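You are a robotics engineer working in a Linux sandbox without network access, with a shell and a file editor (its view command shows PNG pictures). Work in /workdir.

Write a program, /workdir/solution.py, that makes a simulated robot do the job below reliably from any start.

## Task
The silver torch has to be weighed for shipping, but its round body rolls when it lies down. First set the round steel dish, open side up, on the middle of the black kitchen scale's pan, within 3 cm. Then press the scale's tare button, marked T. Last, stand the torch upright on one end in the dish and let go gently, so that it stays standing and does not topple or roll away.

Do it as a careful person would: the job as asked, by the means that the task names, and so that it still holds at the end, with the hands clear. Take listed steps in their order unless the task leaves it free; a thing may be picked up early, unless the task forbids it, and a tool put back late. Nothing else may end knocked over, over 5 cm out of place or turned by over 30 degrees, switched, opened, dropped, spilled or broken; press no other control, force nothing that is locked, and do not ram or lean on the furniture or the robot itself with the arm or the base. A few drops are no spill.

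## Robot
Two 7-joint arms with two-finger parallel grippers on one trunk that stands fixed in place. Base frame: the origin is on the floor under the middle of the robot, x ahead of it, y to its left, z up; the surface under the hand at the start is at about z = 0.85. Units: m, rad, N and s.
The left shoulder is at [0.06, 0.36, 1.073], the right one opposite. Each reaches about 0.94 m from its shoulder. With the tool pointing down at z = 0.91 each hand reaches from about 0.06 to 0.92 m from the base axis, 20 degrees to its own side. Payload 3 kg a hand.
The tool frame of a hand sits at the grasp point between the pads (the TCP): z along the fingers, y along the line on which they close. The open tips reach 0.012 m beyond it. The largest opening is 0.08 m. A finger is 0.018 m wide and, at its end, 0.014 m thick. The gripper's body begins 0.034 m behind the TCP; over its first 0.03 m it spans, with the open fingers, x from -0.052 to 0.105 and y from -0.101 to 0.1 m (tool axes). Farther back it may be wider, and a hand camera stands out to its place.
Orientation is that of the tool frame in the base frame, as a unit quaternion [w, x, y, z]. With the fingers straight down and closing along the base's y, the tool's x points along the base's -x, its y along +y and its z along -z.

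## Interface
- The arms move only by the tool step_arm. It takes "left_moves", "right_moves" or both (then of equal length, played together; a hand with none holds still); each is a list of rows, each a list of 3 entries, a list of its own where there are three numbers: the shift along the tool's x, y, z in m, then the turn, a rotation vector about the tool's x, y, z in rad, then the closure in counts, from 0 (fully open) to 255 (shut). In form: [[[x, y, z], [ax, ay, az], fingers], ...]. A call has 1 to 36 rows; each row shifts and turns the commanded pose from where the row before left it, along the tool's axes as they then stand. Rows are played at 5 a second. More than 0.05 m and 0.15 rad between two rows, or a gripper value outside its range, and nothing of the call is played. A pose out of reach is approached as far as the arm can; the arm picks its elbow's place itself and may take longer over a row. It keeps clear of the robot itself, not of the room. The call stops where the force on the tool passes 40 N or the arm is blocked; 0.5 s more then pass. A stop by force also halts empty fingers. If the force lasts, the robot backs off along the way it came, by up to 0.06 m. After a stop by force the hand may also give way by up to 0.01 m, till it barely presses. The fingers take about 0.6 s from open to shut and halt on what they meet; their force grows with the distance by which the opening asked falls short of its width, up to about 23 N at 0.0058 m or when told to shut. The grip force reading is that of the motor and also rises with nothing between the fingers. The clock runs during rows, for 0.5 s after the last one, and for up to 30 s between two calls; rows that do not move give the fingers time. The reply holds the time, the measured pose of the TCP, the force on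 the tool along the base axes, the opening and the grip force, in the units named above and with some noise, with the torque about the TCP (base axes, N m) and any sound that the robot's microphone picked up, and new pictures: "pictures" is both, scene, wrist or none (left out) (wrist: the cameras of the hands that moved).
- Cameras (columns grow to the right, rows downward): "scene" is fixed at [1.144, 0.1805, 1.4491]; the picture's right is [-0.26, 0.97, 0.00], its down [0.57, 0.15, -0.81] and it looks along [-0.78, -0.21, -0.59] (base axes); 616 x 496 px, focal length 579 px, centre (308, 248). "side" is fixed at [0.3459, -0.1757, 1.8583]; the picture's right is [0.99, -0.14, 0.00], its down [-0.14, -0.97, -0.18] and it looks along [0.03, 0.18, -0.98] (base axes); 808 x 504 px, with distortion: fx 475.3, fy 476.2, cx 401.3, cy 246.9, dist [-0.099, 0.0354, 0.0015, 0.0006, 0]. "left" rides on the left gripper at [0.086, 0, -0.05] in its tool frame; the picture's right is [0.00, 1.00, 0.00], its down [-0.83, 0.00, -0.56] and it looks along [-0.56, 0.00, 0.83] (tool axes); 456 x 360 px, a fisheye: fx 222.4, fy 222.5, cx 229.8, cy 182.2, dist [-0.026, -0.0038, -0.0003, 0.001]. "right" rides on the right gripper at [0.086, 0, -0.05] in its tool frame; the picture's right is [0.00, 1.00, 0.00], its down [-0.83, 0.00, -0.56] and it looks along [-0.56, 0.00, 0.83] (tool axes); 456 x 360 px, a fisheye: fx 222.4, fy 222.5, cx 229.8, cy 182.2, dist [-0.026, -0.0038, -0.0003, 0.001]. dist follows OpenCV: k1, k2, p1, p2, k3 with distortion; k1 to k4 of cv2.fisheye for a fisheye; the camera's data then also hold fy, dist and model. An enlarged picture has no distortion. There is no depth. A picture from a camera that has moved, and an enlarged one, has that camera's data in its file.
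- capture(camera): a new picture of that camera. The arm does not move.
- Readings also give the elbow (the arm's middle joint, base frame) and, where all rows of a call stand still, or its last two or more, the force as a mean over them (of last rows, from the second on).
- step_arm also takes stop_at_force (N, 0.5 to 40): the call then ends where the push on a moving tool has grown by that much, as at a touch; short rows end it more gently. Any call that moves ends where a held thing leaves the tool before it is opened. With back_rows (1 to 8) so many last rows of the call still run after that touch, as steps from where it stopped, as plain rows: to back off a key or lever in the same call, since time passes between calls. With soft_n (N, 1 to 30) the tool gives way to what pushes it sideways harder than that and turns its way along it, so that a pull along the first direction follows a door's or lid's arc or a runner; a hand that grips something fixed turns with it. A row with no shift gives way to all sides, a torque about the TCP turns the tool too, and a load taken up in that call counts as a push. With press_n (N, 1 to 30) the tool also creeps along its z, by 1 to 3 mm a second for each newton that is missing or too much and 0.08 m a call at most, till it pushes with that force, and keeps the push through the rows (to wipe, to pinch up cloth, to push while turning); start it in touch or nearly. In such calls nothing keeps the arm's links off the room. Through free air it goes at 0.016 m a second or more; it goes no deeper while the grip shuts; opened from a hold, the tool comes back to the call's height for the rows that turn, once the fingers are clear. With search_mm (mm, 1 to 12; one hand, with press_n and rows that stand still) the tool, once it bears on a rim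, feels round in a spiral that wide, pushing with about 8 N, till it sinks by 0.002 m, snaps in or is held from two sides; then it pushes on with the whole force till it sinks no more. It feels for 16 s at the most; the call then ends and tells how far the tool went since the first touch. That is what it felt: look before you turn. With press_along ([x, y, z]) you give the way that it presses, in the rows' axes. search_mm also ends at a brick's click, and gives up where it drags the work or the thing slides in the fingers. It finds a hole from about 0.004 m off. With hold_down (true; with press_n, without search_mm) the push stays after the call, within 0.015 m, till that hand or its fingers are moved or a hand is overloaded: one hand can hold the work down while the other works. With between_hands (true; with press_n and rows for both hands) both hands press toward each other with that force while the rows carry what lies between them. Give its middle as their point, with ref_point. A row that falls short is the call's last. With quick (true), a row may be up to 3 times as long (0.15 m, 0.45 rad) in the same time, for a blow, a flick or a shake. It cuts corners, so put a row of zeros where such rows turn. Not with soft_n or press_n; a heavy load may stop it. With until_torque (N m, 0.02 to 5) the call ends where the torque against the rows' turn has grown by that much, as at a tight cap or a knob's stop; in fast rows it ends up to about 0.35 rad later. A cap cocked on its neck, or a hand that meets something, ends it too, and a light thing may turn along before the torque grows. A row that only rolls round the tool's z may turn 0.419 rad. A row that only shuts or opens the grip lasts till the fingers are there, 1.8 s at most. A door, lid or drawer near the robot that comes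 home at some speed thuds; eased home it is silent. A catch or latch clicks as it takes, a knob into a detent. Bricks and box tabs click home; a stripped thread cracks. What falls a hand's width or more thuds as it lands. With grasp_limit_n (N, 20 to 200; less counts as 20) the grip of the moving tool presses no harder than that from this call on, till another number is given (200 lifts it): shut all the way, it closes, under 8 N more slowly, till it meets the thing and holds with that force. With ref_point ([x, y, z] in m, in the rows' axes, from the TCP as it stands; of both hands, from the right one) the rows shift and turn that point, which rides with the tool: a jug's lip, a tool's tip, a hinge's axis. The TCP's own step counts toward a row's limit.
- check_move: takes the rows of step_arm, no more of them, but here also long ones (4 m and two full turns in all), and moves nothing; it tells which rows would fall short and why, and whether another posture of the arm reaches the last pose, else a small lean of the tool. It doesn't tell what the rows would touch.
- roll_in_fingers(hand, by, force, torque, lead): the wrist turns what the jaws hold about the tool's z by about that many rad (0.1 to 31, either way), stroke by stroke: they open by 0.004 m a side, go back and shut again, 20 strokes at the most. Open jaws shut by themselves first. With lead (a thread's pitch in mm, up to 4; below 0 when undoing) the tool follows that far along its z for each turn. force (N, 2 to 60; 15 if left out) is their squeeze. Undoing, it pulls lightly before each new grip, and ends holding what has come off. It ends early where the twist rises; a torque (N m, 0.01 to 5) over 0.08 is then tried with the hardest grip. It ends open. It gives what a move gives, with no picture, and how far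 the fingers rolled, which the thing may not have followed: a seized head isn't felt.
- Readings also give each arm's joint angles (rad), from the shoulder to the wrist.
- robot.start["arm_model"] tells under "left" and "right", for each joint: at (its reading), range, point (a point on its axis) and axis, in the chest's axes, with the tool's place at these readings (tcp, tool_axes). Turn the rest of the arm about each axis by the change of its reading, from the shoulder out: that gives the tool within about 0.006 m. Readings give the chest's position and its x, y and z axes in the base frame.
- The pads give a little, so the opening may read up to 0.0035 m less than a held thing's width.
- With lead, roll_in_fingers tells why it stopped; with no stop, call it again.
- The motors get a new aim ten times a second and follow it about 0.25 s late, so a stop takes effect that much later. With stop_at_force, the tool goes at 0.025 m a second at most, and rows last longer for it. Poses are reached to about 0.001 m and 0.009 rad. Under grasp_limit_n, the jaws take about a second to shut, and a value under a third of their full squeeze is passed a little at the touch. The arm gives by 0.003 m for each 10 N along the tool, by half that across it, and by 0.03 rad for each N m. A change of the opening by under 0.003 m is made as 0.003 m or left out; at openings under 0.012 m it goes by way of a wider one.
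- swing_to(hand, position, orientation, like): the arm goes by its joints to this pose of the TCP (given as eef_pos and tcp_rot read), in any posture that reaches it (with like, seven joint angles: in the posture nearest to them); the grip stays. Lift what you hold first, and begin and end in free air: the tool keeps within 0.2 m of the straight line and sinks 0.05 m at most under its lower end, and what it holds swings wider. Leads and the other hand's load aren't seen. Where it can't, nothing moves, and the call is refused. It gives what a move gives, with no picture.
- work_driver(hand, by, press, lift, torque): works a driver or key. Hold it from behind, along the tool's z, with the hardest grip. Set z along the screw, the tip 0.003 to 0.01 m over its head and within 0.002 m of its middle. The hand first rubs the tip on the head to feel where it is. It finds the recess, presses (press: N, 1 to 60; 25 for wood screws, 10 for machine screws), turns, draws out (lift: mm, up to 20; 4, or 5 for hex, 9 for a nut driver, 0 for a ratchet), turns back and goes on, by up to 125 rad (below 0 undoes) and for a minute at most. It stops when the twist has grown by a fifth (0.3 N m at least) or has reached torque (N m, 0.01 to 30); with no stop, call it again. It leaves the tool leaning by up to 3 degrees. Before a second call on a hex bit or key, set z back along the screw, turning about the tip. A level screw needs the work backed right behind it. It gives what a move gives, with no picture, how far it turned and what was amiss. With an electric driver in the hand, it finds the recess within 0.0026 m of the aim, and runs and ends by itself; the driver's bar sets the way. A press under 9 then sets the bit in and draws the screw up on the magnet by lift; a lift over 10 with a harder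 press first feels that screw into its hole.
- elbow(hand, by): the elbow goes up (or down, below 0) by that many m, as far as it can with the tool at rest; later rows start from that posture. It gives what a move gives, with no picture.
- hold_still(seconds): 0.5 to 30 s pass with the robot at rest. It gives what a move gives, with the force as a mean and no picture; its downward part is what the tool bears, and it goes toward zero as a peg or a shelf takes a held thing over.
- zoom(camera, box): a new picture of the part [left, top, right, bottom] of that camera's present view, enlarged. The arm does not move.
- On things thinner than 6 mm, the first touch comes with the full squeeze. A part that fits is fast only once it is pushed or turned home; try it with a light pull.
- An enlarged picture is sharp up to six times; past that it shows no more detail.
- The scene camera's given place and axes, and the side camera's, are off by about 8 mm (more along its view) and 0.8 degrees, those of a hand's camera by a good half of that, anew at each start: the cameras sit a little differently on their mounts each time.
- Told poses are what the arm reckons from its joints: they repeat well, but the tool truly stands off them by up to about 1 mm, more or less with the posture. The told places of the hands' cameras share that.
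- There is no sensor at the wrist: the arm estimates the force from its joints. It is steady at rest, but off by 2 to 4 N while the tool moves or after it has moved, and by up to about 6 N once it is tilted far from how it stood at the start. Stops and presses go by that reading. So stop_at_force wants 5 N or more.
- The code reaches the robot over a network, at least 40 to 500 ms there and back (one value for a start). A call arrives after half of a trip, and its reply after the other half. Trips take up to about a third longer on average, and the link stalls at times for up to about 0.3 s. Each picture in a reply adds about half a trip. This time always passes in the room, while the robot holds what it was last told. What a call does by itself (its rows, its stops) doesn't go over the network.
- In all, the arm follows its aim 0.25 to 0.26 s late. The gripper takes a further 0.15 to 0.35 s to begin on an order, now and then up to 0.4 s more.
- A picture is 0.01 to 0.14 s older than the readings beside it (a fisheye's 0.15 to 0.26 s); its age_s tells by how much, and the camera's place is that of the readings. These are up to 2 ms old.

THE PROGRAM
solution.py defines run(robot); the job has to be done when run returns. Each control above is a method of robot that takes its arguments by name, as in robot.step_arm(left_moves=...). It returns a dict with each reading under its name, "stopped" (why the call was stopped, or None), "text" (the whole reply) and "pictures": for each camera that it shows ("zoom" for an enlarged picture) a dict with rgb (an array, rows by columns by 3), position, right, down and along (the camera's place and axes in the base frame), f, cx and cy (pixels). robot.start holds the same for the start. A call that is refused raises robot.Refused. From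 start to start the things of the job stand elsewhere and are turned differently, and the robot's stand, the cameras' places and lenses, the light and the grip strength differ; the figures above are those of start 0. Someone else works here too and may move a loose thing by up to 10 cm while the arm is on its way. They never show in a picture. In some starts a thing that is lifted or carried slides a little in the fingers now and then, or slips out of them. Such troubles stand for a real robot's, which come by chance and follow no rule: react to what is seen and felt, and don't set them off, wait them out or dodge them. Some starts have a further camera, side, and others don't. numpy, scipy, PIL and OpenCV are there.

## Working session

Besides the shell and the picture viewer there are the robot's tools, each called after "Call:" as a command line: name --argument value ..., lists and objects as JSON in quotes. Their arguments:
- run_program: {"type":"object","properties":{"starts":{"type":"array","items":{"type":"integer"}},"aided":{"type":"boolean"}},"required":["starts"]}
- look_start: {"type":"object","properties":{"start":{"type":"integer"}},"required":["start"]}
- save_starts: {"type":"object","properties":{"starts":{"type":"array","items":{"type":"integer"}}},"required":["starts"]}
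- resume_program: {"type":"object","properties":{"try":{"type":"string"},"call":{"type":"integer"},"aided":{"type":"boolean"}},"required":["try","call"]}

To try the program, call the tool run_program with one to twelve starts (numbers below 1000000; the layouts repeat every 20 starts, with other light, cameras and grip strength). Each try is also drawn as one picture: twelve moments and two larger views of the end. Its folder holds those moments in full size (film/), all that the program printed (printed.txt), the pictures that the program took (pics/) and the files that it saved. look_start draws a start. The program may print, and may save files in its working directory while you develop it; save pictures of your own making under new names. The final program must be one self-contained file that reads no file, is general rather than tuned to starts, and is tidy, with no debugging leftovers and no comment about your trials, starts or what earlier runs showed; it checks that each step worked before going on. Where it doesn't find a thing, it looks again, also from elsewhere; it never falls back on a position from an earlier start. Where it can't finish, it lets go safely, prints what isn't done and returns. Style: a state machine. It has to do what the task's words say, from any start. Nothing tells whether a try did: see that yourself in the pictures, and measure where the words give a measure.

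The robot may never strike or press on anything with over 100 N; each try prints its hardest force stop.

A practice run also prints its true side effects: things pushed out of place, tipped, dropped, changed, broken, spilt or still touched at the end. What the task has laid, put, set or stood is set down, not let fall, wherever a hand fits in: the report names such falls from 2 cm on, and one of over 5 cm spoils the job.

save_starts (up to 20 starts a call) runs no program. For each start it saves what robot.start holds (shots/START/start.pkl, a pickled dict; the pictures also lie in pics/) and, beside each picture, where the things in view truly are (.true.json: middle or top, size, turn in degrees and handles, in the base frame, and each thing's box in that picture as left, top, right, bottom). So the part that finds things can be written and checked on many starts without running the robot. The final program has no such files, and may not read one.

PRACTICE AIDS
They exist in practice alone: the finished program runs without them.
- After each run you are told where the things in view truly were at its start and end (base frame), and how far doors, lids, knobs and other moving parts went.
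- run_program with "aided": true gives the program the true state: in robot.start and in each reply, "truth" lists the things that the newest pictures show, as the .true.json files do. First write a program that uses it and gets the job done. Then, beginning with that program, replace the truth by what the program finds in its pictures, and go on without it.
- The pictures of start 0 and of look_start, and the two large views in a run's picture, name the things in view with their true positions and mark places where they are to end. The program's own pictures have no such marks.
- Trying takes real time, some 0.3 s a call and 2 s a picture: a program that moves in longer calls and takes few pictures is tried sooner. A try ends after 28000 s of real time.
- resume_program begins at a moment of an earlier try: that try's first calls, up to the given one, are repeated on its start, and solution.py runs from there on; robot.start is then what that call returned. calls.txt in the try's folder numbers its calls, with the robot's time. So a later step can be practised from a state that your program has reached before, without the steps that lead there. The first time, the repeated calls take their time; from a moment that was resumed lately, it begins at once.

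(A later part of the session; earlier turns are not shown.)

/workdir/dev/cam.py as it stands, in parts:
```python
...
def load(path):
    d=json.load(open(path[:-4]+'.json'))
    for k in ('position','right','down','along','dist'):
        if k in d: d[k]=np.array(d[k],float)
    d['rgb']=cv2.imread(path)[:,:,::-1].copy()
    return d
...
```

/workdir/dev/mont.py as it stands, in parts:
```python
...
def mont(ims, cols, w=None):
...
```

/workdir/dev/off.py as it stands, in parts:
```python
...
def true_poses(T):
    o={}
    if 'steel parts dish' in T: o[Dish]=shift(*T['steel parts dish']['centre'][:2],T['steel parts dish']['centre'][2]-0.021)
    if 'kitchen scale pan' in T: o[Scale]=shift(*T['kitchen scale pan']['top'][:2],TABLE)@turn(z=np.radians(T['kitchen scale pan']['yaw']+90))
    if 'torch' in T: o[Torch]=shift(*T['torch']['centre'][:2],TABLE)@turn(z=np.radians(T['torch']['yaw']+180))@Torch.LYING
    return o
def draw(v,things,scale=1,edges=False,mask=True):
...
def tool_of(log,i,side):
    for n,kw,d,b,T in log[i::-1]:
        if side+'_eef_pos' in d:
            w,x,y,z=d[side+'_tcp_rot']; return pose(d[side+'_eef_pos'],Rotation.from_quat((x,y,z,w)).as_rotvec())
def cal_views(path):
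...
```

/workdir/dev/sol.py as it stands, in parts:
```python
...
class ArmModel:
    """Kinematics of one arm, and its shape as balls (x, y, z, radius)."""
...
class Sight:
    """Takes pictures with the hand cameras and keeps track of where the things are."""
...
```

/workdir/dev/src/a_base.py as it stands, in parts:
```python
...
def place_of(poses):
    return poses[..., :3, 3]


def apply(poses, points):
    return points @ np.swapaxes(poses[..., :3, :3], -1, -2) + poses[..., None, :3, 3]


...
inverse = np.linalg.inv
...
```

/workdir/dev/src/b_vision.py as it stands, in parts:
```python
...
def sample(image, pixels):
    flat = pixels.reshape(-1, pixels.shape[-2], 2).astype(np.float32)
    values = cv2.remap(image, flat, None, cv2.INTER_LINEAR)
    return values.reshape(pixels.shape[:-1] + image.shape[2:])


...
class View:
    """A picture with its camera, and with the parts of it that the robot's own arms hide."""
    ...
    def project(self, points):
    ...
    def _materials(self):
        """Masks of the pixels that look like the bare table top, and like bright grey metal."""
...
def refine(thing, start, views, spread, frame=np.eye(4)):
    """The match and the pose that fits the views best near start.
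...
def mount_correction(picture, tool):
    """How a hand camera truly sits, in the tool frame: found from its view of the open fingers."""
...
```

```bash
cd /workdir; cat dev/src/c_arm.py dev/src/d_hand.py dev/src/e_plan.py
```

```text
# ---------------------------------------------------------------------------- the arms

class ArmModel:
    """Kinematics of one arm, and its shape as balls (x, y, z, radius)."""
    HAND = np.array([(0, y, z, radius) for y in np.linspace(-0.078, 0.078, 7)
                     for z, radius in ((-0.056, 0.023), (-0.08, 0.028))]
                    + [(0.086, 0, -0.054, 0.022), (0.05, 0, -0.085, 0.018),
                       (-0.036, 0, -0.052, 0.021), (0, 0, -0.13, 0.047), (0, 0.06, -0.125, 0.03),
                       (0, -0.06, -0.125, 0.03), (0, 0, -0.19, 0.05), (0, 0, -0.245, 0.05)])

    def __init__(self, start, side):
        model = start["arm_model"][side]
        chest = pose(start["chest position"])
        chest[:3, :3] = np.transpose(start["chest axes"])
        tool = pose(model["tcp"], Rotation.from_matrix(np.transpose(model["tool_axes"])).as_rotvec())
        self.sign = 1 if side == "left" else -1
        self.zero = np.array(model["at"])
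        self.low, self.high = np.transpose(model["range"])
        self.tool = chest @ tool
        points = apply(chest, np.array(model["point"]))
        axes = np.array(model["axis"]) @ chest[:3, :3].T
        axes /= np.linalg.norm(axes, axis=1, keepdims=True)
        self.lines = np.stack([np.c_[points, np.ones(7)], np.c_[axes, np.zeros(7)]], 2)
        self.twists = np.zeros((7, 4, 4))
        self.twists[:, :3, :3] = np.cross(np.eye(3), axes[:, None])
        self.twists[:, :3, 3] = np.cross(points, axes)

    def forward(self, joints):
        """For rows of joint angles: the tool's poses, and a point and the axis of each joint."""
        angles = (joints - self.zero)[..., None, None]
        links = (np.eye(4) + np.sin(angles) * self.twists
                 + (1 - np.cos(angles)) * (self.twists @ self.twists))
        for j in range(1, 7):
            links[:, j] = links[:, j - 1] @ links[:, j]
        lines = links[..., :3, :] @ self.lines
        return links[:, 6] @ self.tool, lines[..., 0], lines[..., 1]

    def approach(self, joints, goals, rounds):
        """Move the joints as little as possible to the goals, as the robot's controller does."""
        for _ in range(rounds):
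            tool, points, axes = self.forward(joints)
            error = np.concatenate([place_of(goals) - place_of(tool),
                                    0.3 * rotvec(goals @ inverse(tool))], 1)
            rates = np.concatenate([np.cross(axes, place_of(tool)[:, None] - points), 0.3 * axes], 2)
            gram = rates.transpose(0, 2, 1) @ rates + 1e-4 * np.eye(6)
            step = (rates @ np.linalg.solve(gram, error[..., None]))[..., 0]
            step /= np.maximum(1, np.abs(step).max(1, keepdims=True) / 0.5)
            joints = np.clip(joints + step, self.low, self.high)
        return joints, np.linalg.norm(error, axis=1)

    def balls(self, joints, opening):
        """The arm as balls for rows of joint angles; the last four are the fingers."""
        tool, points, axes = self.forward(joints)
        shoulder, elbow, wrist = points[:, 1], points[:, 3], points[:, 5]
        back = axes[:, 4] * np.sign(np.sum(axes[:, 4] * (elbow - wrist), 1, keepdims=True))
        lobe = -self.sign * axes[:, 5]
        links = [(shoulder, 0.1), ((shoulder + points[:, 2]) / 2, 0.08), (points[:, 2], 0.085),
                 (elbow, 0.1), (wrist + 0.32 * back, 0.075), (wrist + 0.23 * back, 0.062),
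                 (wrist + 0.15 * back + 0.06 * lobe, 0.045),
                 (wrist + 0.08 * back + 0.085 * lobe, 0.04),
                 (wrist + 0.08 * lobe, 0.052), (wrist, 0.058)]
        fingers = [(0, side * (opening / 2 + y), z, radius) for side in (-1, 1)
                   for y, z, radius in ((0.016, -0.02, 0.013), (0.006, 0.002, 0.011))]
        hand = np.vstack([self.HAND, fingers])
        centres = np.concatenate([np.stack([link[0] for link in links], 1),
                                  apply(tool, hand[:, :3])], 1)
        radii = np.concatenate([[link[1] for link in links], hand[:, 3]])
        return np.dstack([centres, np.broadcast_to(radii, centres.shape[:2])])


class Hand:
    """One arm with its gripper: its latest readings and its moves."""

    def __init__(self, robot, side):
        self.robot, self.side = robot, side
        self.model = ArmModel(robot.start, side)
        self.closure = 0
        self.trail = []                   # the poses passed since the fingers last moved
        self.mount = (0, np.eye(4))       # match and correction of the camera's mount
        self._note(robot.start)

    def _note(self, reply):
        w, x, y, z = reply[f"{self.side}_tcp_rot"]
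        self.pose = pose(reply[f"{self.side}_eef_pos"], Rotation.from_quat((x, y, z, w)).as_rotvec())
        self.joints = np.array(reply[f"{self.side}_joint angles"])
        self.width = reply[f"{self.side}_width"]
        return reply

    def _play(self, steps, **options):
        rows = [[place_of(step).tolist(), rotvec(step).tolist(), self.closure] for step in steps]
        return self._note(self.robot.step_arm(**{f"{self.side}_moves": rows}, **options))

    def _follow(self, goals, stride, **options):
        path = [self.pose]
        for goal in goals:
            step = inverse(path[-1]) @ goal
            count = max(np.linalg.norm(place_of(step)) / stride, np.linalg.norm(rotvec(step)) / 0.14)
            path += list(between(path[-1], goal, int(count) + 1))
        steps = inverse(np.array(path[:-1])) @ path[1:]
        for first in range(0, len(steps), 36):
            reply = self._play(steps[first:first + 36], **options)
            if reply["stopped"]:
                break
        self.trail += path[:np.abs(path - self.pose).sum((1, 2)).argmin() + 1]
        return reply

    def _check_arrival(self, goal, reply):
        error = inverse(goal) @ self.pose
        if reply["stopped"]:
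            raise Trouble(reply["stopped"])
        if np.linalg.norm(place_of(error)) > 0.012 or np.linalg.norm(rotvec(error)) > 0.08:
            raise Trouble(f"the {self.side} hand fell short of its goal")

    def move(self, *goals, stride=0.04, **options):
        """Go through the poses in straight lines."""
        self._check_arrival(goals[-1], self._follow(goals, stride, **options))

    def swing(self, goal, joints):
        """Go to a pose by the joints, so as to arrive in a chosen posture."""
        x, y, z, w = Rotation.from_rotvec(rotvec(goal)).as_quat().tolist()
        reply = self.robot.swing_to(hand=self.side, position=place_of(goal).tolist(),
                                    orientation=[w, x, y, z], like=joints.tolist())
        self._check_arrival(goal, self._note(reply))

    def touch_down(self, depth, stride):
        """Sink slowly till the hand or its load meets something; returns the robot's reply."""
        reply = self._follow([shift(z=-depth) @ self.pose], stride, stop_at_force=5)
        if "as much as was asked" not in (reply["stopped"] or ""):
            raise Trouble(reply["stopped"] or "nothing was felt where a touch was due")
        return reply

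    def grip(self, opening):
        """Set the opening between the fingers; 0 squeezes what lies between them."""
        self.closure = int(round(255 * (1 - opening / 0.08)))
        self._play([pose()])
        self.trail = []

    def posture(self, goal):
        """Joint angles for a pose, like those that the arm had at first."""
        return self.model.approach(self.model.zero[None], goal[None], 20)[0][0]

    def withdraw(self):
        """Back out of whatever lies between the fingers, and rise above the things."""
        if self.pose[2, 3] < CRUISE - 0.1:
            self._follow([self.pose @ HOVER], 0.03)
        if self.pose[2, 3] < CRUISE - 0.01:
            self._follow([at_height(self.pose, CRUISE + 0.06)], 0.04)

    def go_to(self, goal):
        """Take the empty hand to a high pose, and open it."""
        self.withdraw()
        if np.abs(self.posture(goal) - self.joints).max() > 0.15:
            self.swing(goal, self.posture(goal))
        if self.closure:
            self.grip(0.08)

    def station(self, x, y, z):
        """A pose on the hand's own side of the robot."""
        return shift(x, y * self.model.sign, z) @ DOWN

    def balls(self):
        return self.model.balls(self.joints[None], self.width)[0]


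# ---------------------------------------------------------------------------- planning
# A family of routes is a function that turns rows of numbers between -1 and 1 into the grips (the
# tool's pose in the thing's frame) and the ways (the thing's poses) of as many routes.

Plan = collections.namedtuple("Plan", "cost hand joints grip way")


def level_carry(start, goal, rise, numbers):
    """Ways that keep a thing upright: up, round a detour and down from rise above the goal."""
    lift, detour, yaw = numbers
    height = max(start[2, 3] + 0.03, goal[2, 3] + rise) + 0.08 * np.maximum(lift, 0)
    a, b = place_of(start), place_of(goal)
    aside = np.cross(b - a, (0, 0, 0.5))
    facing = turn(z=heading(start[:3, 0]) + np.multiply.outer([0.5, 1], yaw))
    middle = pose((a + b) / 2 + detour[:, None] * aside) @ facing[0]
    return [at_height(start, height), at_height(middle, height),
            at_height(pose(b) @ facing[1], height), shift(z=rise) @ pose(b) @ facing[1]]


def dish_routes(start, goal):
    """The dish is pinched by its sloping wall, anywhere round it and either way round."""
    def family(numbers):
        where, flipped = numbers[:2]
        grips = (turn(z=np.pi * where) @ shift(y=0.066, z=0.031) @ turn(x=-Dish.WALL_SLOPE) @ DOWN
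                 @ turn(z=np.pi * (flipped > 0)))
        return grips, level_carry(start, goal, 0.025, numbers[2:5])
    return family


def standing_torch_routes(start, goal):
    """A torch that stands on its head is taken from above by its tail."""
    def family(numbers):
        grips = turn(z=np.pi * numbers[0]) @ shift(z=Torch.HALF - 0.018) @ DOWN
        return grips, level_carry(start, goal, 0.045, numbers[1:4])
    return family


def lying_torch_routes(start, goal):
    """A lying torch is taken across its barrel, turned low over the table, and upended there."""
    def family(numbers):
        along, lift, bearing, radius, facing, way_round = numbers[:6]
        grips = (shift(x=-0.001, z=0.015 + 0.04 * np.maximum(along, 0)) @ turn(y=-np.pi / 2)
                 @ turn(x=np.pi) @ turn(y=-0.14))
        height = start[2, 3] + 0.04 + 0.08 * np.maximum(lift, 0)
        bearing = heading(-place_of(goal)) + 1.2 * bearing
        stage = pose(place_of(goal)) @ turn(z=bearing) @ shift(x=0.23 + 0.06 * radius)
        a, b = place_of(start), place_of(stage)
        tail, facing = heading(start[:3, 2]), 2.0 * facing
        swivel = (facing - tail) % (2 * np.pi) - 2 * np.pi * (way_round > 0)
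        way = [at_height(start, height)]
        way += [at_height(pose(a + min(1.5 * share, 1) * (b - a)), height)
                @ turn(z=tail + share * swivel) @ turn(y=np.pi / 2) for share in (1 / 3, 2 / 3, 1)]
        above = shift(z=0.045) @ pose(place_of(goal)) @ turn(z=facing)
        upright = np.maximum(height + 0.09, above[:, 2, 3])
        return grips, way + [at_height(pose(b) @ turn(z=facing), upright), above]
    return family


def button_routes(numbers):
    """The button is pressed straight down, with the hand turned any way."""
    return shift(*Scale.BUTTON) @ turn(z=np.pi * numbers[0]) @ shift(z=0.012) @ DOWN, []


def excess(values, limit):
    """Cost of falling below a limit: 0 above it, 1 at zero, growing on below."""
    return (np.maximum(limit - values, 0) / limit) ** 2


def rehearse(hand, thing, start, goal, grips, way, posture, obstacles):
    """Play routes on the arm's model; returns their costs and the postures that they begin in."""
    model, taken = hand.model, start @ grips
    route = [at_height(taken @ HOVER, CRUISE), taken @ HOVER, taken] + [step @ grips for step in way]
    if way:
        route.append(at_height(way[-1], goal[2, 3]) @ grips)
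        route += [route[-1] @ HOVER, at_height(route[-1] @ HOVER, CRUISE)]
    seeds = np.tile(model.zero, (len(grips), 1))
    seeds[:, [0, 2, 6]] += np.column_stack([posture[0], -posture[0], 3 * posture[1]])
    first = joints = model.approach(np.clip(seeds, model.low, model.high), route[0], 16)[0]

    def crowding(balls):
        return excess(obstacles.gaps(balls), 0.025).sum(1)

    swing = np.linspace(hand.joints, first, 5)
    cost = 0.3 * np.abs(first - hand.joints).sum(1) + sum(crowding(model.balls(q, 0.08)) for q in swing[1:])
    for leg, (a, b) in enumerate(itertools.pairwise(route)):
        carrying = 2 <= leg < len(route) - 3
        for tool in between(a, b, 5):
            before, (joints, error) = joints, model.approach(joints, tool, 3)
            change = np.abs(joints - before)
            margins = np.minimum(joints - model.low, model.high - joints)
            cost += (1000 * np.maximum(error - 0.003, 0) + 0.2 * change.sum(1)
                     + (change.max(1) / 0.6) ** 4 + 3 * excess(margins, 0.2).sum(1)
                     + crowding(model.balls(joints, 0.02 if carrying else thing.OPENING)))
            if carrying:
                held = tool @ inverse(grips)
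                cost += (crowding(placed(held, thing.BALLS)) + 3 * (held[:, 2, 3] - TABLE)
                         + excess(obstacles.edge_distance(place_of(held)), 0.12))
    return cost + 100 * np.linalg.norm(place_of(grips), axis=1), first


def best_plan(hand, thing, start, goal, family, obstacles):
    """The cheapest route of a family: found by trying many, and then varying the best ones."""
    random = np.random.default_rng(0)
    numbers = random.uniform(-1, 1, (8, 500))
    for spread in (0.25, 0.15, 0.07, 0):
        grips, way = family(numbers[2:])
        cost, joints = rehearse(hand, thing, start, goal, grips, way, numbers[:2], obstacles)
        order = np.argsort(cost)
        varied = np.tile(numbers[:, order[:12]], 12)
        varied[:, 12:] += spread * random.normal(size=varied[:, 12:].shape)
        numbers = np.clip(varied, -1, 1)
    best = order[0]
    return Plan(cost[best], hand, joints[best], grips[best], [step[best] for step in way])
```

```bash
cd /workdir; cat dev/recorder.py dev/off.py; head -c 3500 runs/008_start41/printed.txt; echo ......; head -c 3000 runs/008_start45/printed.txt
```

```text
# ---- development only: records every call
import pickle as _pickle, time as _time
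class _Rec:
    def __init__(s, robot):
        s._r = robot; s.start = robot.start; s.Refused = robot.Refused; s.log = [('start', {}, robot.start)]
    def __getattr__(s, name):
        f = getattr(s._r, name)
        def g(**kw):
            try: d = f(**kw)
            except s.Refused as e:
                s.log.append((name, kw, {'refused': str(e)})); raise
            s.log.append((name, kw, d)); return d
        return g
_run = run
def run(robot):
    global REC
    REC = _Rec(robot)
    try: _run(REC)
    finally:
        for n, kw, d in REC.log:
            for p in (d.get('pictures') or {}).values():
                if 'rgb' in p: p['png'] = cv2.imencode('.png', np.ascontiguousarray(p.pop('rgb')))[1]
        _pickle.dump(REC.log, open('log.pkl', 'wb'))
import sys, pickle, time; sys.path.insert(0,'/workdir/dev')
from sol import *; from summ import truth; from mont import mont
np.set_printoptions(precision=3,suppress=True,linewidth=160)
def views_of(d,start=None):
    start=start or d
    balls=np.vstack([ArmModel(start,s).balls(np.array([d[s+'_joint angles']]),d[s+'_width'])[0] for s in('left','right')])
    return {k:View(p,balls) for k,p in d['pictures'].items()}
def true_poses(T):
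    o={}
    if 'steel parts dish' in T: o[Dish]=shift(*T['steel parts dish']['centre'][:2],T['steel parts dish']['centre'][2]-0.021)
    if 'kitchen scale pan' in T: o[Scale]=shift(*T['kitchen scale pan']['top'][:2],TABLE)@turn(z=np.radians(T['kitchen scale pan']['yaw']+90))
    if 'torch' in T: o[Torch]=shift(*T['torch']['centre'][:2],TABLE)@turn(z=np.radians(T['torch']['yaw']+180))@Torch.LYING
    return o
def draw(v,things,scale=1,edges=False,mask=True):
    im=v.rgb.copy()
    if mask: im[v.free_range<5]=(im[v.free_range<5]*[0.6,0.6,1]).astype(np.uint8)
    if edges: im[np.hypot(v.edges[...,0],v.edges[...,1])>0.3]=(0,200,0)
    im=cv2.resize(im,None,fx=scale,fy=scale,interpolation=cv2.INTER_CUBIC)
    for th,p in things:
        pts,t,c,w=th.outline(apply(inverse(p),v.eye[None]))
        for q,ww in zip(v.project(apply(p,pts.reshape(-1,3))),w[0]):
            if ww: cv2.circle(im,tuple(np.rint((q+.5)*scale-.5).astype(int)),1,(255,0,0),-1)
    return im[:,:,::-1]
def load_log(path):
    """list of (name, kw, reply, balls, truth-so-far)"""
    log=pickle.load(open(path+'/log.pkl','rb')); start=log[0][2]; st={}; T={}; out=[]
    M={s:ArmModel(start,s) for s in('left','right')}
    for n,kw,d in log:
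        for p in (d.get('pictures') or {}).values():
            if 'png' in p: p['rgb']=cv2.imdecode(p.pop('png'),1)
        st.update({k:v for k,v in d.items() if k.startswith(('left_','right_'))})
        T=dict(T); T.update({t['name']:t for t in d.get('truth',[])})
        balls=np.vstack([M[s].balls(np.array([st[s+'_joint angles']]),st[s+'_width'])[0] for s in M])
        out.append((n,kw,d,balls,T))
    return out
def pics_of(path):
    return [(i,k,View(p,b),T) for i,(n,kw,d,b,T) in enumerate(load_log(path)) for k,p in (d.get('pictures') or {}).items()]
def tool_of(log,i,side):
    for n,kw,d,b,T in log[i::-1]:
        if side+'_eef_pos' in d:
            w,x,y,z=d[side+'_tcp_rot']; return pose(d[side+'_eef_pos'],Rotation.from_quat((x,y,z,w)).as_rotvec())
def cal_views(path):
    log=load_log(path); C={}; out=[]
    for i,(nm,kw,d,b,T) in enumerate(log):
        for k,p in (d.get('pictures') or {}).items():
            cam=kw.get('camera') if k=='zoom' else k
            if cam in('left','right'):
                H=tool_of(log,i,cam)
                if cam not in C: C[cam]=mount_correction(p,H)[1]
                out.append((i,k,View(p,b,H@C[cam]@inverse(H)),T))
    return out
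-- survey
find scale 0.72 [0.672 0.177 0.85 ]
track scale 0.84 [0.675 0.177 0.85 ] 0.0
find dish 0.33 [0.403 0.058 0.85 ]
track dish 0.79 [0.403 0.064 0.85 ] 0.0
find torch 0.48 [0.45  0.627 0.869]
track torch 0.44 [0.416 0.63  0.869] 1.61
glyphs 2
-- choose
-- approach
plan [np.float64(48.7), np.float64(49.0)] [ 0.2 -0.3  0.2  2.2  0.4  1.3 -0.3] [0.038 0.054 0.031] [(0.51, 0.19, 0.94, 29), (0.67, 0.18, 0.94, 55), (0.67, 0.18, 0.89, 55)]
track dish 0.77 [0.404 0.07  0.853] 0.01
-- take
-- carry
held 0.69 0.33 [ 0.0053 -0.0004  0.0022] [-0.03 -0.05 -0.03]
held 0.73 0.68 [-0.0007  0.0005 -0.    ] [0.01 0.02 0.04]
-- set_down
touch 0.0016
-- survey
find scale 0.59 [0.672 0.175 0.85 ]
track scale 0.7 [0.675 0.176 0.85 ] 0.0
find dish 0.65 [0.672 0.173 0.868]
track dish 0.72 [0.675 0.173 0.868] 0.0
find torch 0.47 [0.451 0.625 0.869]
track torch 0.45 [0.404 0.627 0.873] 1.66
glyphs 4
-- choose
-- approach
plan [np.float64(32.9), np.float64(16.2)] [ 0.7  0.5  0.1  1.2 -0.   1.5  0.1] [-0.104 -0.056  0.033] []
track scale 0.71 [0.675 0.181 0.85 ] 0.0
-- press
press 0.8812 True
-- survey
find scale 0.59 [0.672 0.175 0.85 ]
track scale 0.69 [0.675 0.177 0.85 ] 0.0
find dish 0.64 [0.672 0.173 0.868]
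track dish 0.71 [0.675 0.173 0.868] 0.0
find torch 0.45 [0.45  0.627 0.869]
track torch 0.44 [0.417 0.629 0.869] 1.61
glyphs 2
-- choose
-- approach
plan [np.float64(95.0), np.float64(4381.2)] [ 0.9 -0.6 -1.2  2.  -0.6  1.6 -3.3] [-0.001  0.     0.019] [(0.51, 0.4, 0.98, -80), (0.51, 0.4, 1.07, -80), (0.68, 0.17, 1.01, -80)]
track torch 0.42 [0.477 0.645 0.869] 1.61
The torch has moved.
-- choose
-- approach
plan [np.float64(54.5), np.float64(4516.0)] [-0.2 -0.5 -0.5  2.3 -0.1  1.1 -0.7] [-0.001  0.     0.055] [(0.49, 0.1, 0.96, 42), (0.49, 0.1, 1.05, 42), (0.68, 0.17, 1.01, 42)]
track torch 0.43 [0.447 0.647 0.869] 1.61
The torch has moved.
-- choose
-- approach
plan [np.float64(46.5), np.float64(4490.5)] [-1.2 -0.5  0.3  2.3  0.3  1.2 -1.1] [-0.001  0.     0.045] [(0.51, 0.3, 0.95, -56), (0.51, 0.3, 1.04, -56), (0.68, 0.17, 1.01, -56)]
track torch 0.41 [0.446 0.646 0.869] 1.61
Setback in approach: the torch is no longer there
-- recover
-- survey
find scale 0.57 [0.673 0.173 0.85 ]
track scale 0.7 [0.676 0.175 0.85 ] 0.0
find dish 0.64 [0.673 0.172 0.868]
track dish 0.68 [0.676 0.172 0.868] 0.0
find torch 0.47 [0.45  0.625 0.869]
track torch 0.43 [0.416 0.628 0.869] 1.61
glyphs 2
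-- choose
-- approach
plan [np.float64(22.7), np.float64(4512.3)] [ 1.  -0.8 -1.2  2.  -0.7  1.7 -3.2] [-0.001  0.     0.015] [(0.46, 0.15, 0.92, 12), (0.46, 0.15, 1.01, 12), (0.68, 0.17, 1.01, 12)]
track torch 0.41 [0.478 0.646 0.869] 1.61
Setback in approach: the torch is no longer there
-- recover
-- survey
find scale 0.57 [0.673 0.173 0.85 ]
track scale 0.7 [0.676 0.175 0.85 ] 0.0
find dish 0.63 [0.674 0.171 0.868]
track dish 0.69 [0.676 0.171 0.868] 0.0
find torch 0.48 [0.45  0.624 0.869]
track torch 0.41 [0.419 0.627 0.869] 1.61
find torch 0.46 [0.418 0.628 0.869]
find torch 0.42 [ 0.38  -0.25   0.869]
track torch 0.66 [ 0.401 -0.246  0.892] 1.78
glyphs 2
-- choose
-- approach
plan [np.float64(120.5), np.float64(33.1)] [ 0.2 -0.3  0.   2.1  0.2  1.6 -3.1] [-0.001  0.     0.015] [(0.43, 0.28, 0.93, -3), (0.43, 0.28, 1.02, -3), (0.68, 0.17, 1.01, -3)]
track torch 0.55 [ 0.415 -0.248  0.869] 1.61
The torch has moved.
-- choose
-- approach
plan [np.float64(68.4), np.float64(126.9)] [ 0.9  1.   0.2  0.3 -0.1  2.1 -2. ] [-0.001  0.     0.015] [(0.43, 0.06, 0.99, 4), (0.43,......
-- survey
find scale 0.72 [0.677 0.184 0.85 ]
track scale 0.83 [0.678 0.186 0.85 ] 0.0
find dish 0.73 [0.415 0.328 0.85 ]
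track dish 0.73 [0.416 0.329 0.85 ] 0.0
find torch 0.4 [0.397 0.641 0.869]
track torch 0.44 [0.416 0.64  0.869] 1.61
glyphs 2
-- choose
-- approach
plan [np.float64(48.5), np.float64(48.9)] [ 0.3 -0.4  0.1  2.3 -0.2  1.4  0.6] [-0.    -0.066  0.031] [(0.55, 0.26, 0.95, 1), (0.68, 0.19, 0.95, -3), (0.68, 0.19, 0.89, -3)]
track dish 0.74 [0.416 0.326 0.85 ] 0.0
-- take
-- carry
held 0.72 0.4 [0.0031 0.0018 0.0019] [ 0.01 -0.05 -0.02]
held 0.73 0.65 [-0.0007  0.0019  0.002 ] [ 0. -0. -0.]
-- set_down
touch -0.0011
-- survey
find scale 0.6 [0.677 0.183 0.85 ]
track scale 0.7 [0.678 0.186 0.85 ] 0.0
find dish 0.68 [0.673 0.188 0.868]
track dish 0.72 [0.675 0.188 0.868] 0.0
find torch 0.46 [0.416 0.638 0.869]
track torch 0.43 [0.415 0.64  0.869] 1.61
glyphs 4
-- choose
-- approach
plan [np.float64(15.8), np.float64(16.2)] [ 0.2  0.   0.2  1.8 -0.   1.3 -1.9] [-0.104 -0.056  0.033] []
track scale 0.83 [0.681 0.183 0.85 ] 0.0
-- press
press 0.8811 True
-- survey
find scale 0.6 [0.677 0.183 0.85 ]
track scale 0.69 [0.678 0.186 0.85 ] 0.0
find dish 0.63 [0.674 0.188 0.868]
track dish 0.72 [0.675 0.189 0.868] 0.0
find torch 0.41 [0.458 0.636 0.869]
track torch 0.24 [0.503 0.64  0.869] 1.61
find torch 0.4 [0.397 0.642 0.869]
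track torch 0.44 [0.412 0.643 0.869] 1.61
glyphs 2
-- choose
-- approach
plan [np.float64(162.2), np.float64(4584.5)] [ 0.7 -0.4 -1.1  2.  -0.4  1.5 -3.5] [-0.001  0.     0.024] [(0.49, 0.3, 0.91, -57), (0.49, 0.3, 1.01, -57), (0.67, 0.19, 1.01, -57)]
track torch 0.35 [0.439 0.647 0.869] 1.61
Setback in approach: the torch is no longer there
-- recover
-- survey
find scale 0.61 [0.677 0.183 0.85 ]
track scale 0.69 [0.678 0.186 0.85 ] 0.0
find dish 0.67 [0.673 0.188 0.868]
track dish 0.72 [0.675 0.189 0.868] 0.0
find torch 0.4 [0.397 0.642 0.869]
track torch 0.42 [0.442 0.637 0.869] 1.61
find torch 0.4 [0.458 0.635 0.869]
track torch 0.24 [0.469 0.637 0.869] 1.61
find torch 0.38 [0.377 0.642 0.869]
find torch 0.37 [ 0.4   -0.07   0.869]
track torch 0.37 [ 0.405 -0.075  0.869] 1.61
find torch 0.34 [ 0.404 -0.071  0.869]
find torch 0.28 [ 0.6   -0.472  0.869]
track torch 0.25 [ 0.615 -0.459  0.869] 1.61
Setback in survey: the torch was not found
-- recover
-- survey
find scale 0.57 [0.675 0.183 0.85 ]
track scale 0.78 [0.677 0.185 0.85 ] 0.0
find dish 0.49 [0.677 0.182 0.868]
track dish 0.79 [0.676 0.189 0.868] 0.0
find torch 0.41 [ 0.352 -0.05   0.869]
track torch 0.33 [ 0.399 -0.071  0.869] 1.61
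find torch 0.37 [0.497 0.63  0.869]
track torch 0.32 [0.473 0.632 0.869] 1.61
find torch 0.36 [ 0.38  -0.064  0.869]
find torch 0.35 [0.473 0.633 0.869]
find torch 0.35 [0.474 0.634 0.869]
find torch 0.32 [ 0.733 -0.188  0.934]
track torch 0.31 [ 0.767 -0.192  0.869] 1.61
Setback in survey: the torch was not found
-- recover
-- survey
find scale 0.76 [0.676 0.185 0.85 ]
track scale 0.67 [0.678 0.186 0.85 ] 0.0
find dish 0.6 [0.
```

```bash
cd /workdir; grep -n -B3 -A12 -- "-- take" runs/008_start41/printed.txt | sed -n 18,120p | cut -c1-220; ls runs/008_start41 runs/008_start41/pics | head -30; cat dev/mont.py
```

```text
118--- approach
119-plan [np.float64(38.9), np.float64(135.3)] [ 1.3  0.8 -0.7  0.8  0.6  1.8 -2.2] [-0.001  0.     0.027] [(0.52, 0.39, 0.93, -60), (0.52, 0.39, 1.02, -60), (0.68, 0.17, 1.01, -60)]
120-track torch 0.55 [ 0.412 -0.247  0.869] 1.61
121:-- take
122--- carry
123-held 0.36 0.11 [ 0.0195 -0.001   0.0036] [-0.01  0.03  0.01]
124-held 0.33 -0.03 [0.0071 0.0019 0.0093] [ 0.04  0.17 -0.  ]
125--- set_down
126-Setback in set_down: stopped in row 7 (left hand): the force on the tool changed by as much as was asked; the commanded pose now lies on the row's line, as far along as the tool got
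127--- recover
128--- survey
129-find scale 0.59 [0.672 0.177 0.85 ]
130-track scale 0.69 [0.675 0.177 0.85 ] 0.0
131-find dish 0.65 [0.672 0.174 0.868]
132-track dish 0.8 [0.672 0.175 0.872] 0.01
133-find torch 0.47 [0.45  0.628 0.869]
runs/008_start41:
calls.txt
film
film.png
log.pkl
pics
printed.txt
solution.py

runs/008_start41/pics:
000_left.json
000_left.png
000_right.json
000_right.png
000_scene.json
000_scene.png
000_side.json
000_side.png
006_left.json
006_left.png
007_right.json
007_right.png
008_zoom.json
008_zoom.png
010_zoom.json
010_zoom.png
011_zoom.json
011_zoom.png
013_zoom.json
013_zoom.png
import sys, cv2, numpy as np
def mont(ims, cols, w=None):
    if w: ims=[cv2.resize(i,(w,int(i.shape[0]*w/i.shape[1])),interpolation=cv2.INTER_AREA if w<i.shape[1] else cv2.INTER_CUBIC) for i in ims]
    H=max(i.shape[0] for i in ims); W=max(i.shape[1] for i in ims)
    rows=(len(ims)+cols-1)//cols
    o=np.zeros((rows*H,cols*W,3),np.uint8)
    for k,i in enumerate(ims):
        if i.ndim==2: i=cv2.cvtColor(i,cv2.COLOR_GRAY2BGR)
        o[k//cols*H:k//cols*H+i.shape[0],k%cols*W:k%cols*W+i.shape[1]]=i
    return o
if __name__=='__main__':
    out=sys.argv[1]; cols=int(sys.argv[2]); w=int(sys.argv[3])
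    ims=[]
    for f in sys.argv[4:]:
        i=cv2.imread(f)
        if i is None: continue
        ims.append(i)
    cv2.imwrite(out,mont(ims,cols,w))
```

```bash
cd /workdir; cat > /tmp/a.py <<'E'
import sys; sys.path.insert(0,'/workdir/dev')
from off import *
for r in ('008_start41','008_start45'):
    V=cal_views('/workdir/runs/'+r)
    print(r,len(V))
    print([(i,k) for i,k,v,T in V][:20])
    ims=[draw(v,[],1,mask=False) for i,k,v,T in V[2:8] if k!='zoom']+[cv2.resize(draw(v,[],1,mask=False),(456,360)) for i,k,v,T in V[6:7]]
    cv2.imwrite('/tmp/%s.png'%r,np.hstack(ims))
im=np.vstack([cv2.imread('/tmp/%s.png'%r) for r in ('008_start41','008_start45')]); cv2.imwrite('/tmp/x.png',im)
E
python /tmp/a.py
```

```text
008_start41 94
[(0, 'right'), (0, 'left'), (5, 'left'), (6, 'right'), (7, 'zoom'), (8, 'zoom'), (9, 'zoom'), (10, 'zoom'), (14, 'left'), (20, 'left'), (22, 'left'), (32, 'left'), (33, 'right'), (34, 'zoom'), (35, 'zoom'), (36, 'zoom'), (37, 'zoom'), (41, 'right'), (50, 'left'), (51, 'right')]
008_start45 105
[(0, 'right'), (0, 'left'), (5, 'left'), (6, 'right'), (7, 'zoom'), (8, 'zoom'), (9, 'zoom'), (10, 'zoom'), (14, 'left'), (20, 'left'), (22, 'left'), (32, 'left'), (33, 'right'), (34, 'zoom'), (35, 'zoom'), (36, 'zoom'), (37, 'zoom'), (41, 'left'), (50, 'left'), (51, 'right')]
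```

View /tmp/x.png

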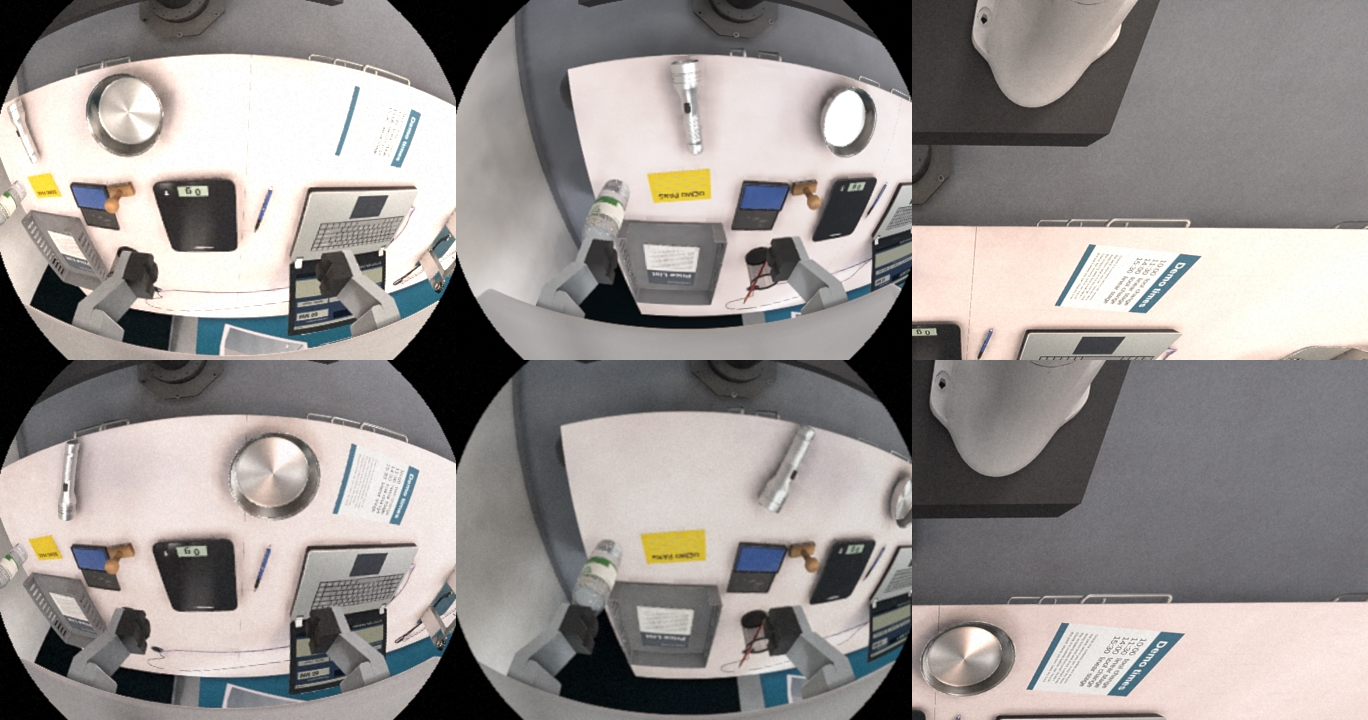

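```bash
cd /workdir; cut -c1-150 runs/008_start41/calls.txt | sed -n 75,125p; sed -n 100,135p runs/008_start41/printed.txt | cut -c1-200
```

```text
75 193.2 s capture
76 199.3 s zoom
77 200.6 s zoom
78 209.8 s zoom
79 210.2 s zoom
80 215.4 s swing_to
81 220.8 s swing_to
82 222.5 s step_arm
83 222.6 s capture
84 224.8 s step_arm
85 226.3 s step_arm
86 231.7 s swing_to
87 233.4 s swing_to
88 233.5 s capture
89 234.0 s capture
90 241.5 s zoom
91 242.6 s zoom
92 249.7 s zoom
93 250.2 s zoom
94 250.7 s zoom
95 255.7 s swing_to
96 261.1 s swing_to
97 262.5 s step_arm
98 262.6 s capture
99 268.5 s step_arm
100 269.7 s step_arm
101 274.4 s swing_to
102 276.1 s swing_to
103 277.6 s swing_to
104 277.8 s capture
105 278.3 s capture
106 287.5 s zoom
107 288.6 s zoom
108 298.1 s zoom
109 298.6 s zoom
110 303.8 s swing_to
111 309.2 s swing_to
112 310.8 s step_arm
113 311.0 s capture
114 313.3 s step_arm
115 314.8 s step_arm
116 320.2 s swing_to
117 321.9 s swing_to
118 322.0 s capture
119 322.5 s capture
120 331.7 s zoom
121 332.9 s zoom
122 341.2 s zoom
123 341.7 s zoom
124 342.2 s zoom
125 347.0 s swing_to
-- choose
-- approach
plan [np.float64(67.3), np.float64(4641.7)] [ 1.  -0.9 -1.2  2.  -0.8  1.8 -3.1] [-0.001  0.     0.015] [(0.45, 0.11, 0.93, 24), (0.45, 0.11, 1.02, 24), (0.68, 0.17, 1.01, 24)]
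track torch 0.41 [0.478 0.646 0.869] 1.61
Setback in approach: the torch is no longer there
-- recover
-- survey
find scale 0.57 [0.673 0.174 0.85 ]
track scale 0.7 [0.676 0.175 0.85 ] 0.0
find dish 0.67 [0.673 0.171 0.868]
track dish 0.67 [0.676 0.172 0.868] 0.0
find torch 0.44 [0.451 0.624 0.869]
track torch 0.41 [0.429 0.626 0.869] 1.61
find torch 0.43 [0.417 0.628 0.869]
find torch 0.41 [ 0.38  -0.251  0.869]
track torch 0.57 [ 0.406 -0.246  0.869] 1.61
glyphs 2
-- choose
-- approach
plan [np.float64(38.9), np.float64(135.3)] [ 1.3  0.8 -0.7  0.8  0.6  1.8 -2.2] [-0.001  0.     0.027] [(0.52, 0.39, 0.93, -60), (0.52, 0.39, 1.02, -60), (0.68, 0.17, 1.01, -60)]
track torch 0.55 [ 0.412 -0.247  0.869] 1.61
-- take
-- carry
held 0.36 0.11 [ 0.0195 -0.001   0.0036] [-0.01  0.03  0.01]
held 0.33 -0.03 [0.0071 0.0019 0.0093] [ 0.04  0.17 -0.  ]
-- set_down
Setback in set_down: stopped in row 7 (left hand): the force on the tool changed by as much as was asked; the commanded pose now lies on the row's line, as far along as the tool got
-- recover
-- survey
find scale 0.59 [0.672 0.177 0.85 ]
track scale 0.69 [0.675 0.177 0.85 ] 0.0
find dish 0.65 [0.672 0.174 0.868]
track dish 0.8 [0.672 0.175 0.872] 0.01
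find torch 0.47 [0.45  0.628 0.869]
track torch 0.44 [0.417 0.632 0.869] 1.61
glyphs 2
```

```bash
cd /workdir; cat > /tmp/a.py <<'E'
import sys; sys.path.insert(0,'/workdir/dev')
from off import *
ims=[]
for r in ('008_start41','008_start45'):
    V=cal_views('/workdir/runs/'+r)
    n=0
    for i,k,v,T in V:
        tp=true_poses(T)[Torch]
        px=v.project(place_of(tp)); 
        if k=='zoom' and abs(px[0]-v.rgb.shape[1]/2)<120 and abs(px[1]-v.rgb.shape[0]/2)<120:
            s,p=refine(Torch,tp,[v],Sight.FLAT)
            print(r,i,v.rgb.shape,round(s,2),place_of(p),place_of(tp))
            n+=1
            if n<=2: ims.append(draw(v,[(Torch,p)],1,mask=False)); ims.append(draw(v,[],1,edges=True,mask=False))
cv2.imwrite('/tmp/x.png',mont(ims,4,400))
E
python /tmp/a.py
```

```text
008_start41 93 (456, 456, 3) 0.56 [ 0.406 -0.246  0.869] [ 0.411 -0.248  0.869]
008_start41 124 (456, 456, 3) 0.57 [ 0.406 -0.246  0.869] [ 0.411 -0.248  0.869]
```

View /tmp/x.png

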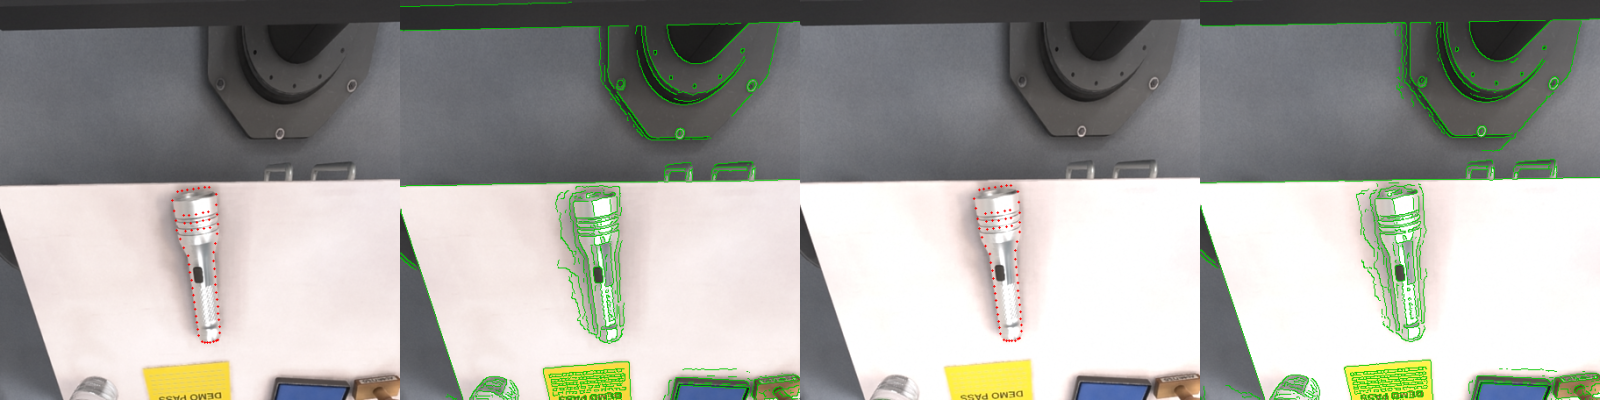

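```bash
cd /workdir; cat > /tmp/ds.py <<'E'
import sys; sys.path.insert(0,'/workdir/dev')
from off import *
import glob,json
def surveys():
    "(name, views, truths)"
    for r in sorted(glob.glob('/workdir/runs/00[78]_*')):
        V=cal_views(r); 
        w=[(i,k,v,T) for i,k,v,T in V if k!='zoom' and i>0][:2]
        yield r[-11:],[x[2] for x in w],true_poses(w[-1][3])
def starts():
    for s in range(20):
        d=pickle.load(open(f'/workdir/shots/{s}/start.pkl','rb'))
        T={}
        for f in glob.glob(f'/workdir/shots/{s}/pics/*.true.json'):
            j=json.load(open(f)); j=j if isinstance(j,list) else j.get('things',j)
            T.update({t['name']:t for t in j})
        balls=np.vstack([ArmModel(d,k).balls(np.array([d[k+'_joint angles']]),0.08)[0] for k in('left','right')])
        vs=[]
        for k in('left','right'):
            H=tool_of([(0,0,d,0,0)],0,k); C=mount_correction(d['pictures'][k],H)[1]
            vs.append(View(d['pictures'][k],balls,H@C@inverse(H)))
        yield 's%d'%s,vs,true_poses(T)
if __name__=='__main__':
    D=[]
    for n,vs,tp in itertools.chain(surveys(),starts()):
        D.append((n,[(v.camera,v.eye,v.axes,v.free_range) for v in vs],{k.NAME:p for k,p in tp.items()})); print(n,end=' ',flush=True)
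    pickle.dump(D,open('/tmp/D.pkl','wb'))
E
python /tmp/ds.py; cat >> dev/off.py <<'E'
def dataset():
    for n,vs,tp in pickle.load(open('/tmp/D.pkl','rb')):
        out=[]
        for cam,eye,axes,free in vs:
            v=View(cam,np.zeros((0,4))); v.eye,v.axes,v.free_range=eye,axes,free; v.bare,v.metal=v._materials()[:2]; out.append(v)
        yield n,out,{k:tp[k.NAME] for k in (Dish,Scale,Torch) if k.NAME in tp}
E
cat > /tmp/a.py <<'E'
import sys; sys.path.insert(0,'/workdir/dev')
from off import *
ims=[]
for n,vs,tp in dataset():
    if Torch not in tp: continue
    t=tp[Torch]; v=min(vs,key=lambda v:np.linalg.norm(v.eye-place_of(t)))
    a,b=np.meshgrid(np.arange(-0.05,0.05,0.001),np.arange(-0.11,0.11,0.001))
    P=apply(t,np.dstack([0*a,a,b])); ims.append(sample(v.rgb,v.project(P))[:,:,::-1])
cv2.imwrite('/tmp/x.png',mont(ims,14))
E
python /tmp/a.py
```

```text
007_start21 007_start22 007_start25 007_start28 007_start32 007_start37 008_start41 008_start45 s0 s1 s2 s3 s4 s5 s6 s7 s8 s9 s10 s11 s12 s13 s14 s15 s16 s17 s18 s19 
```

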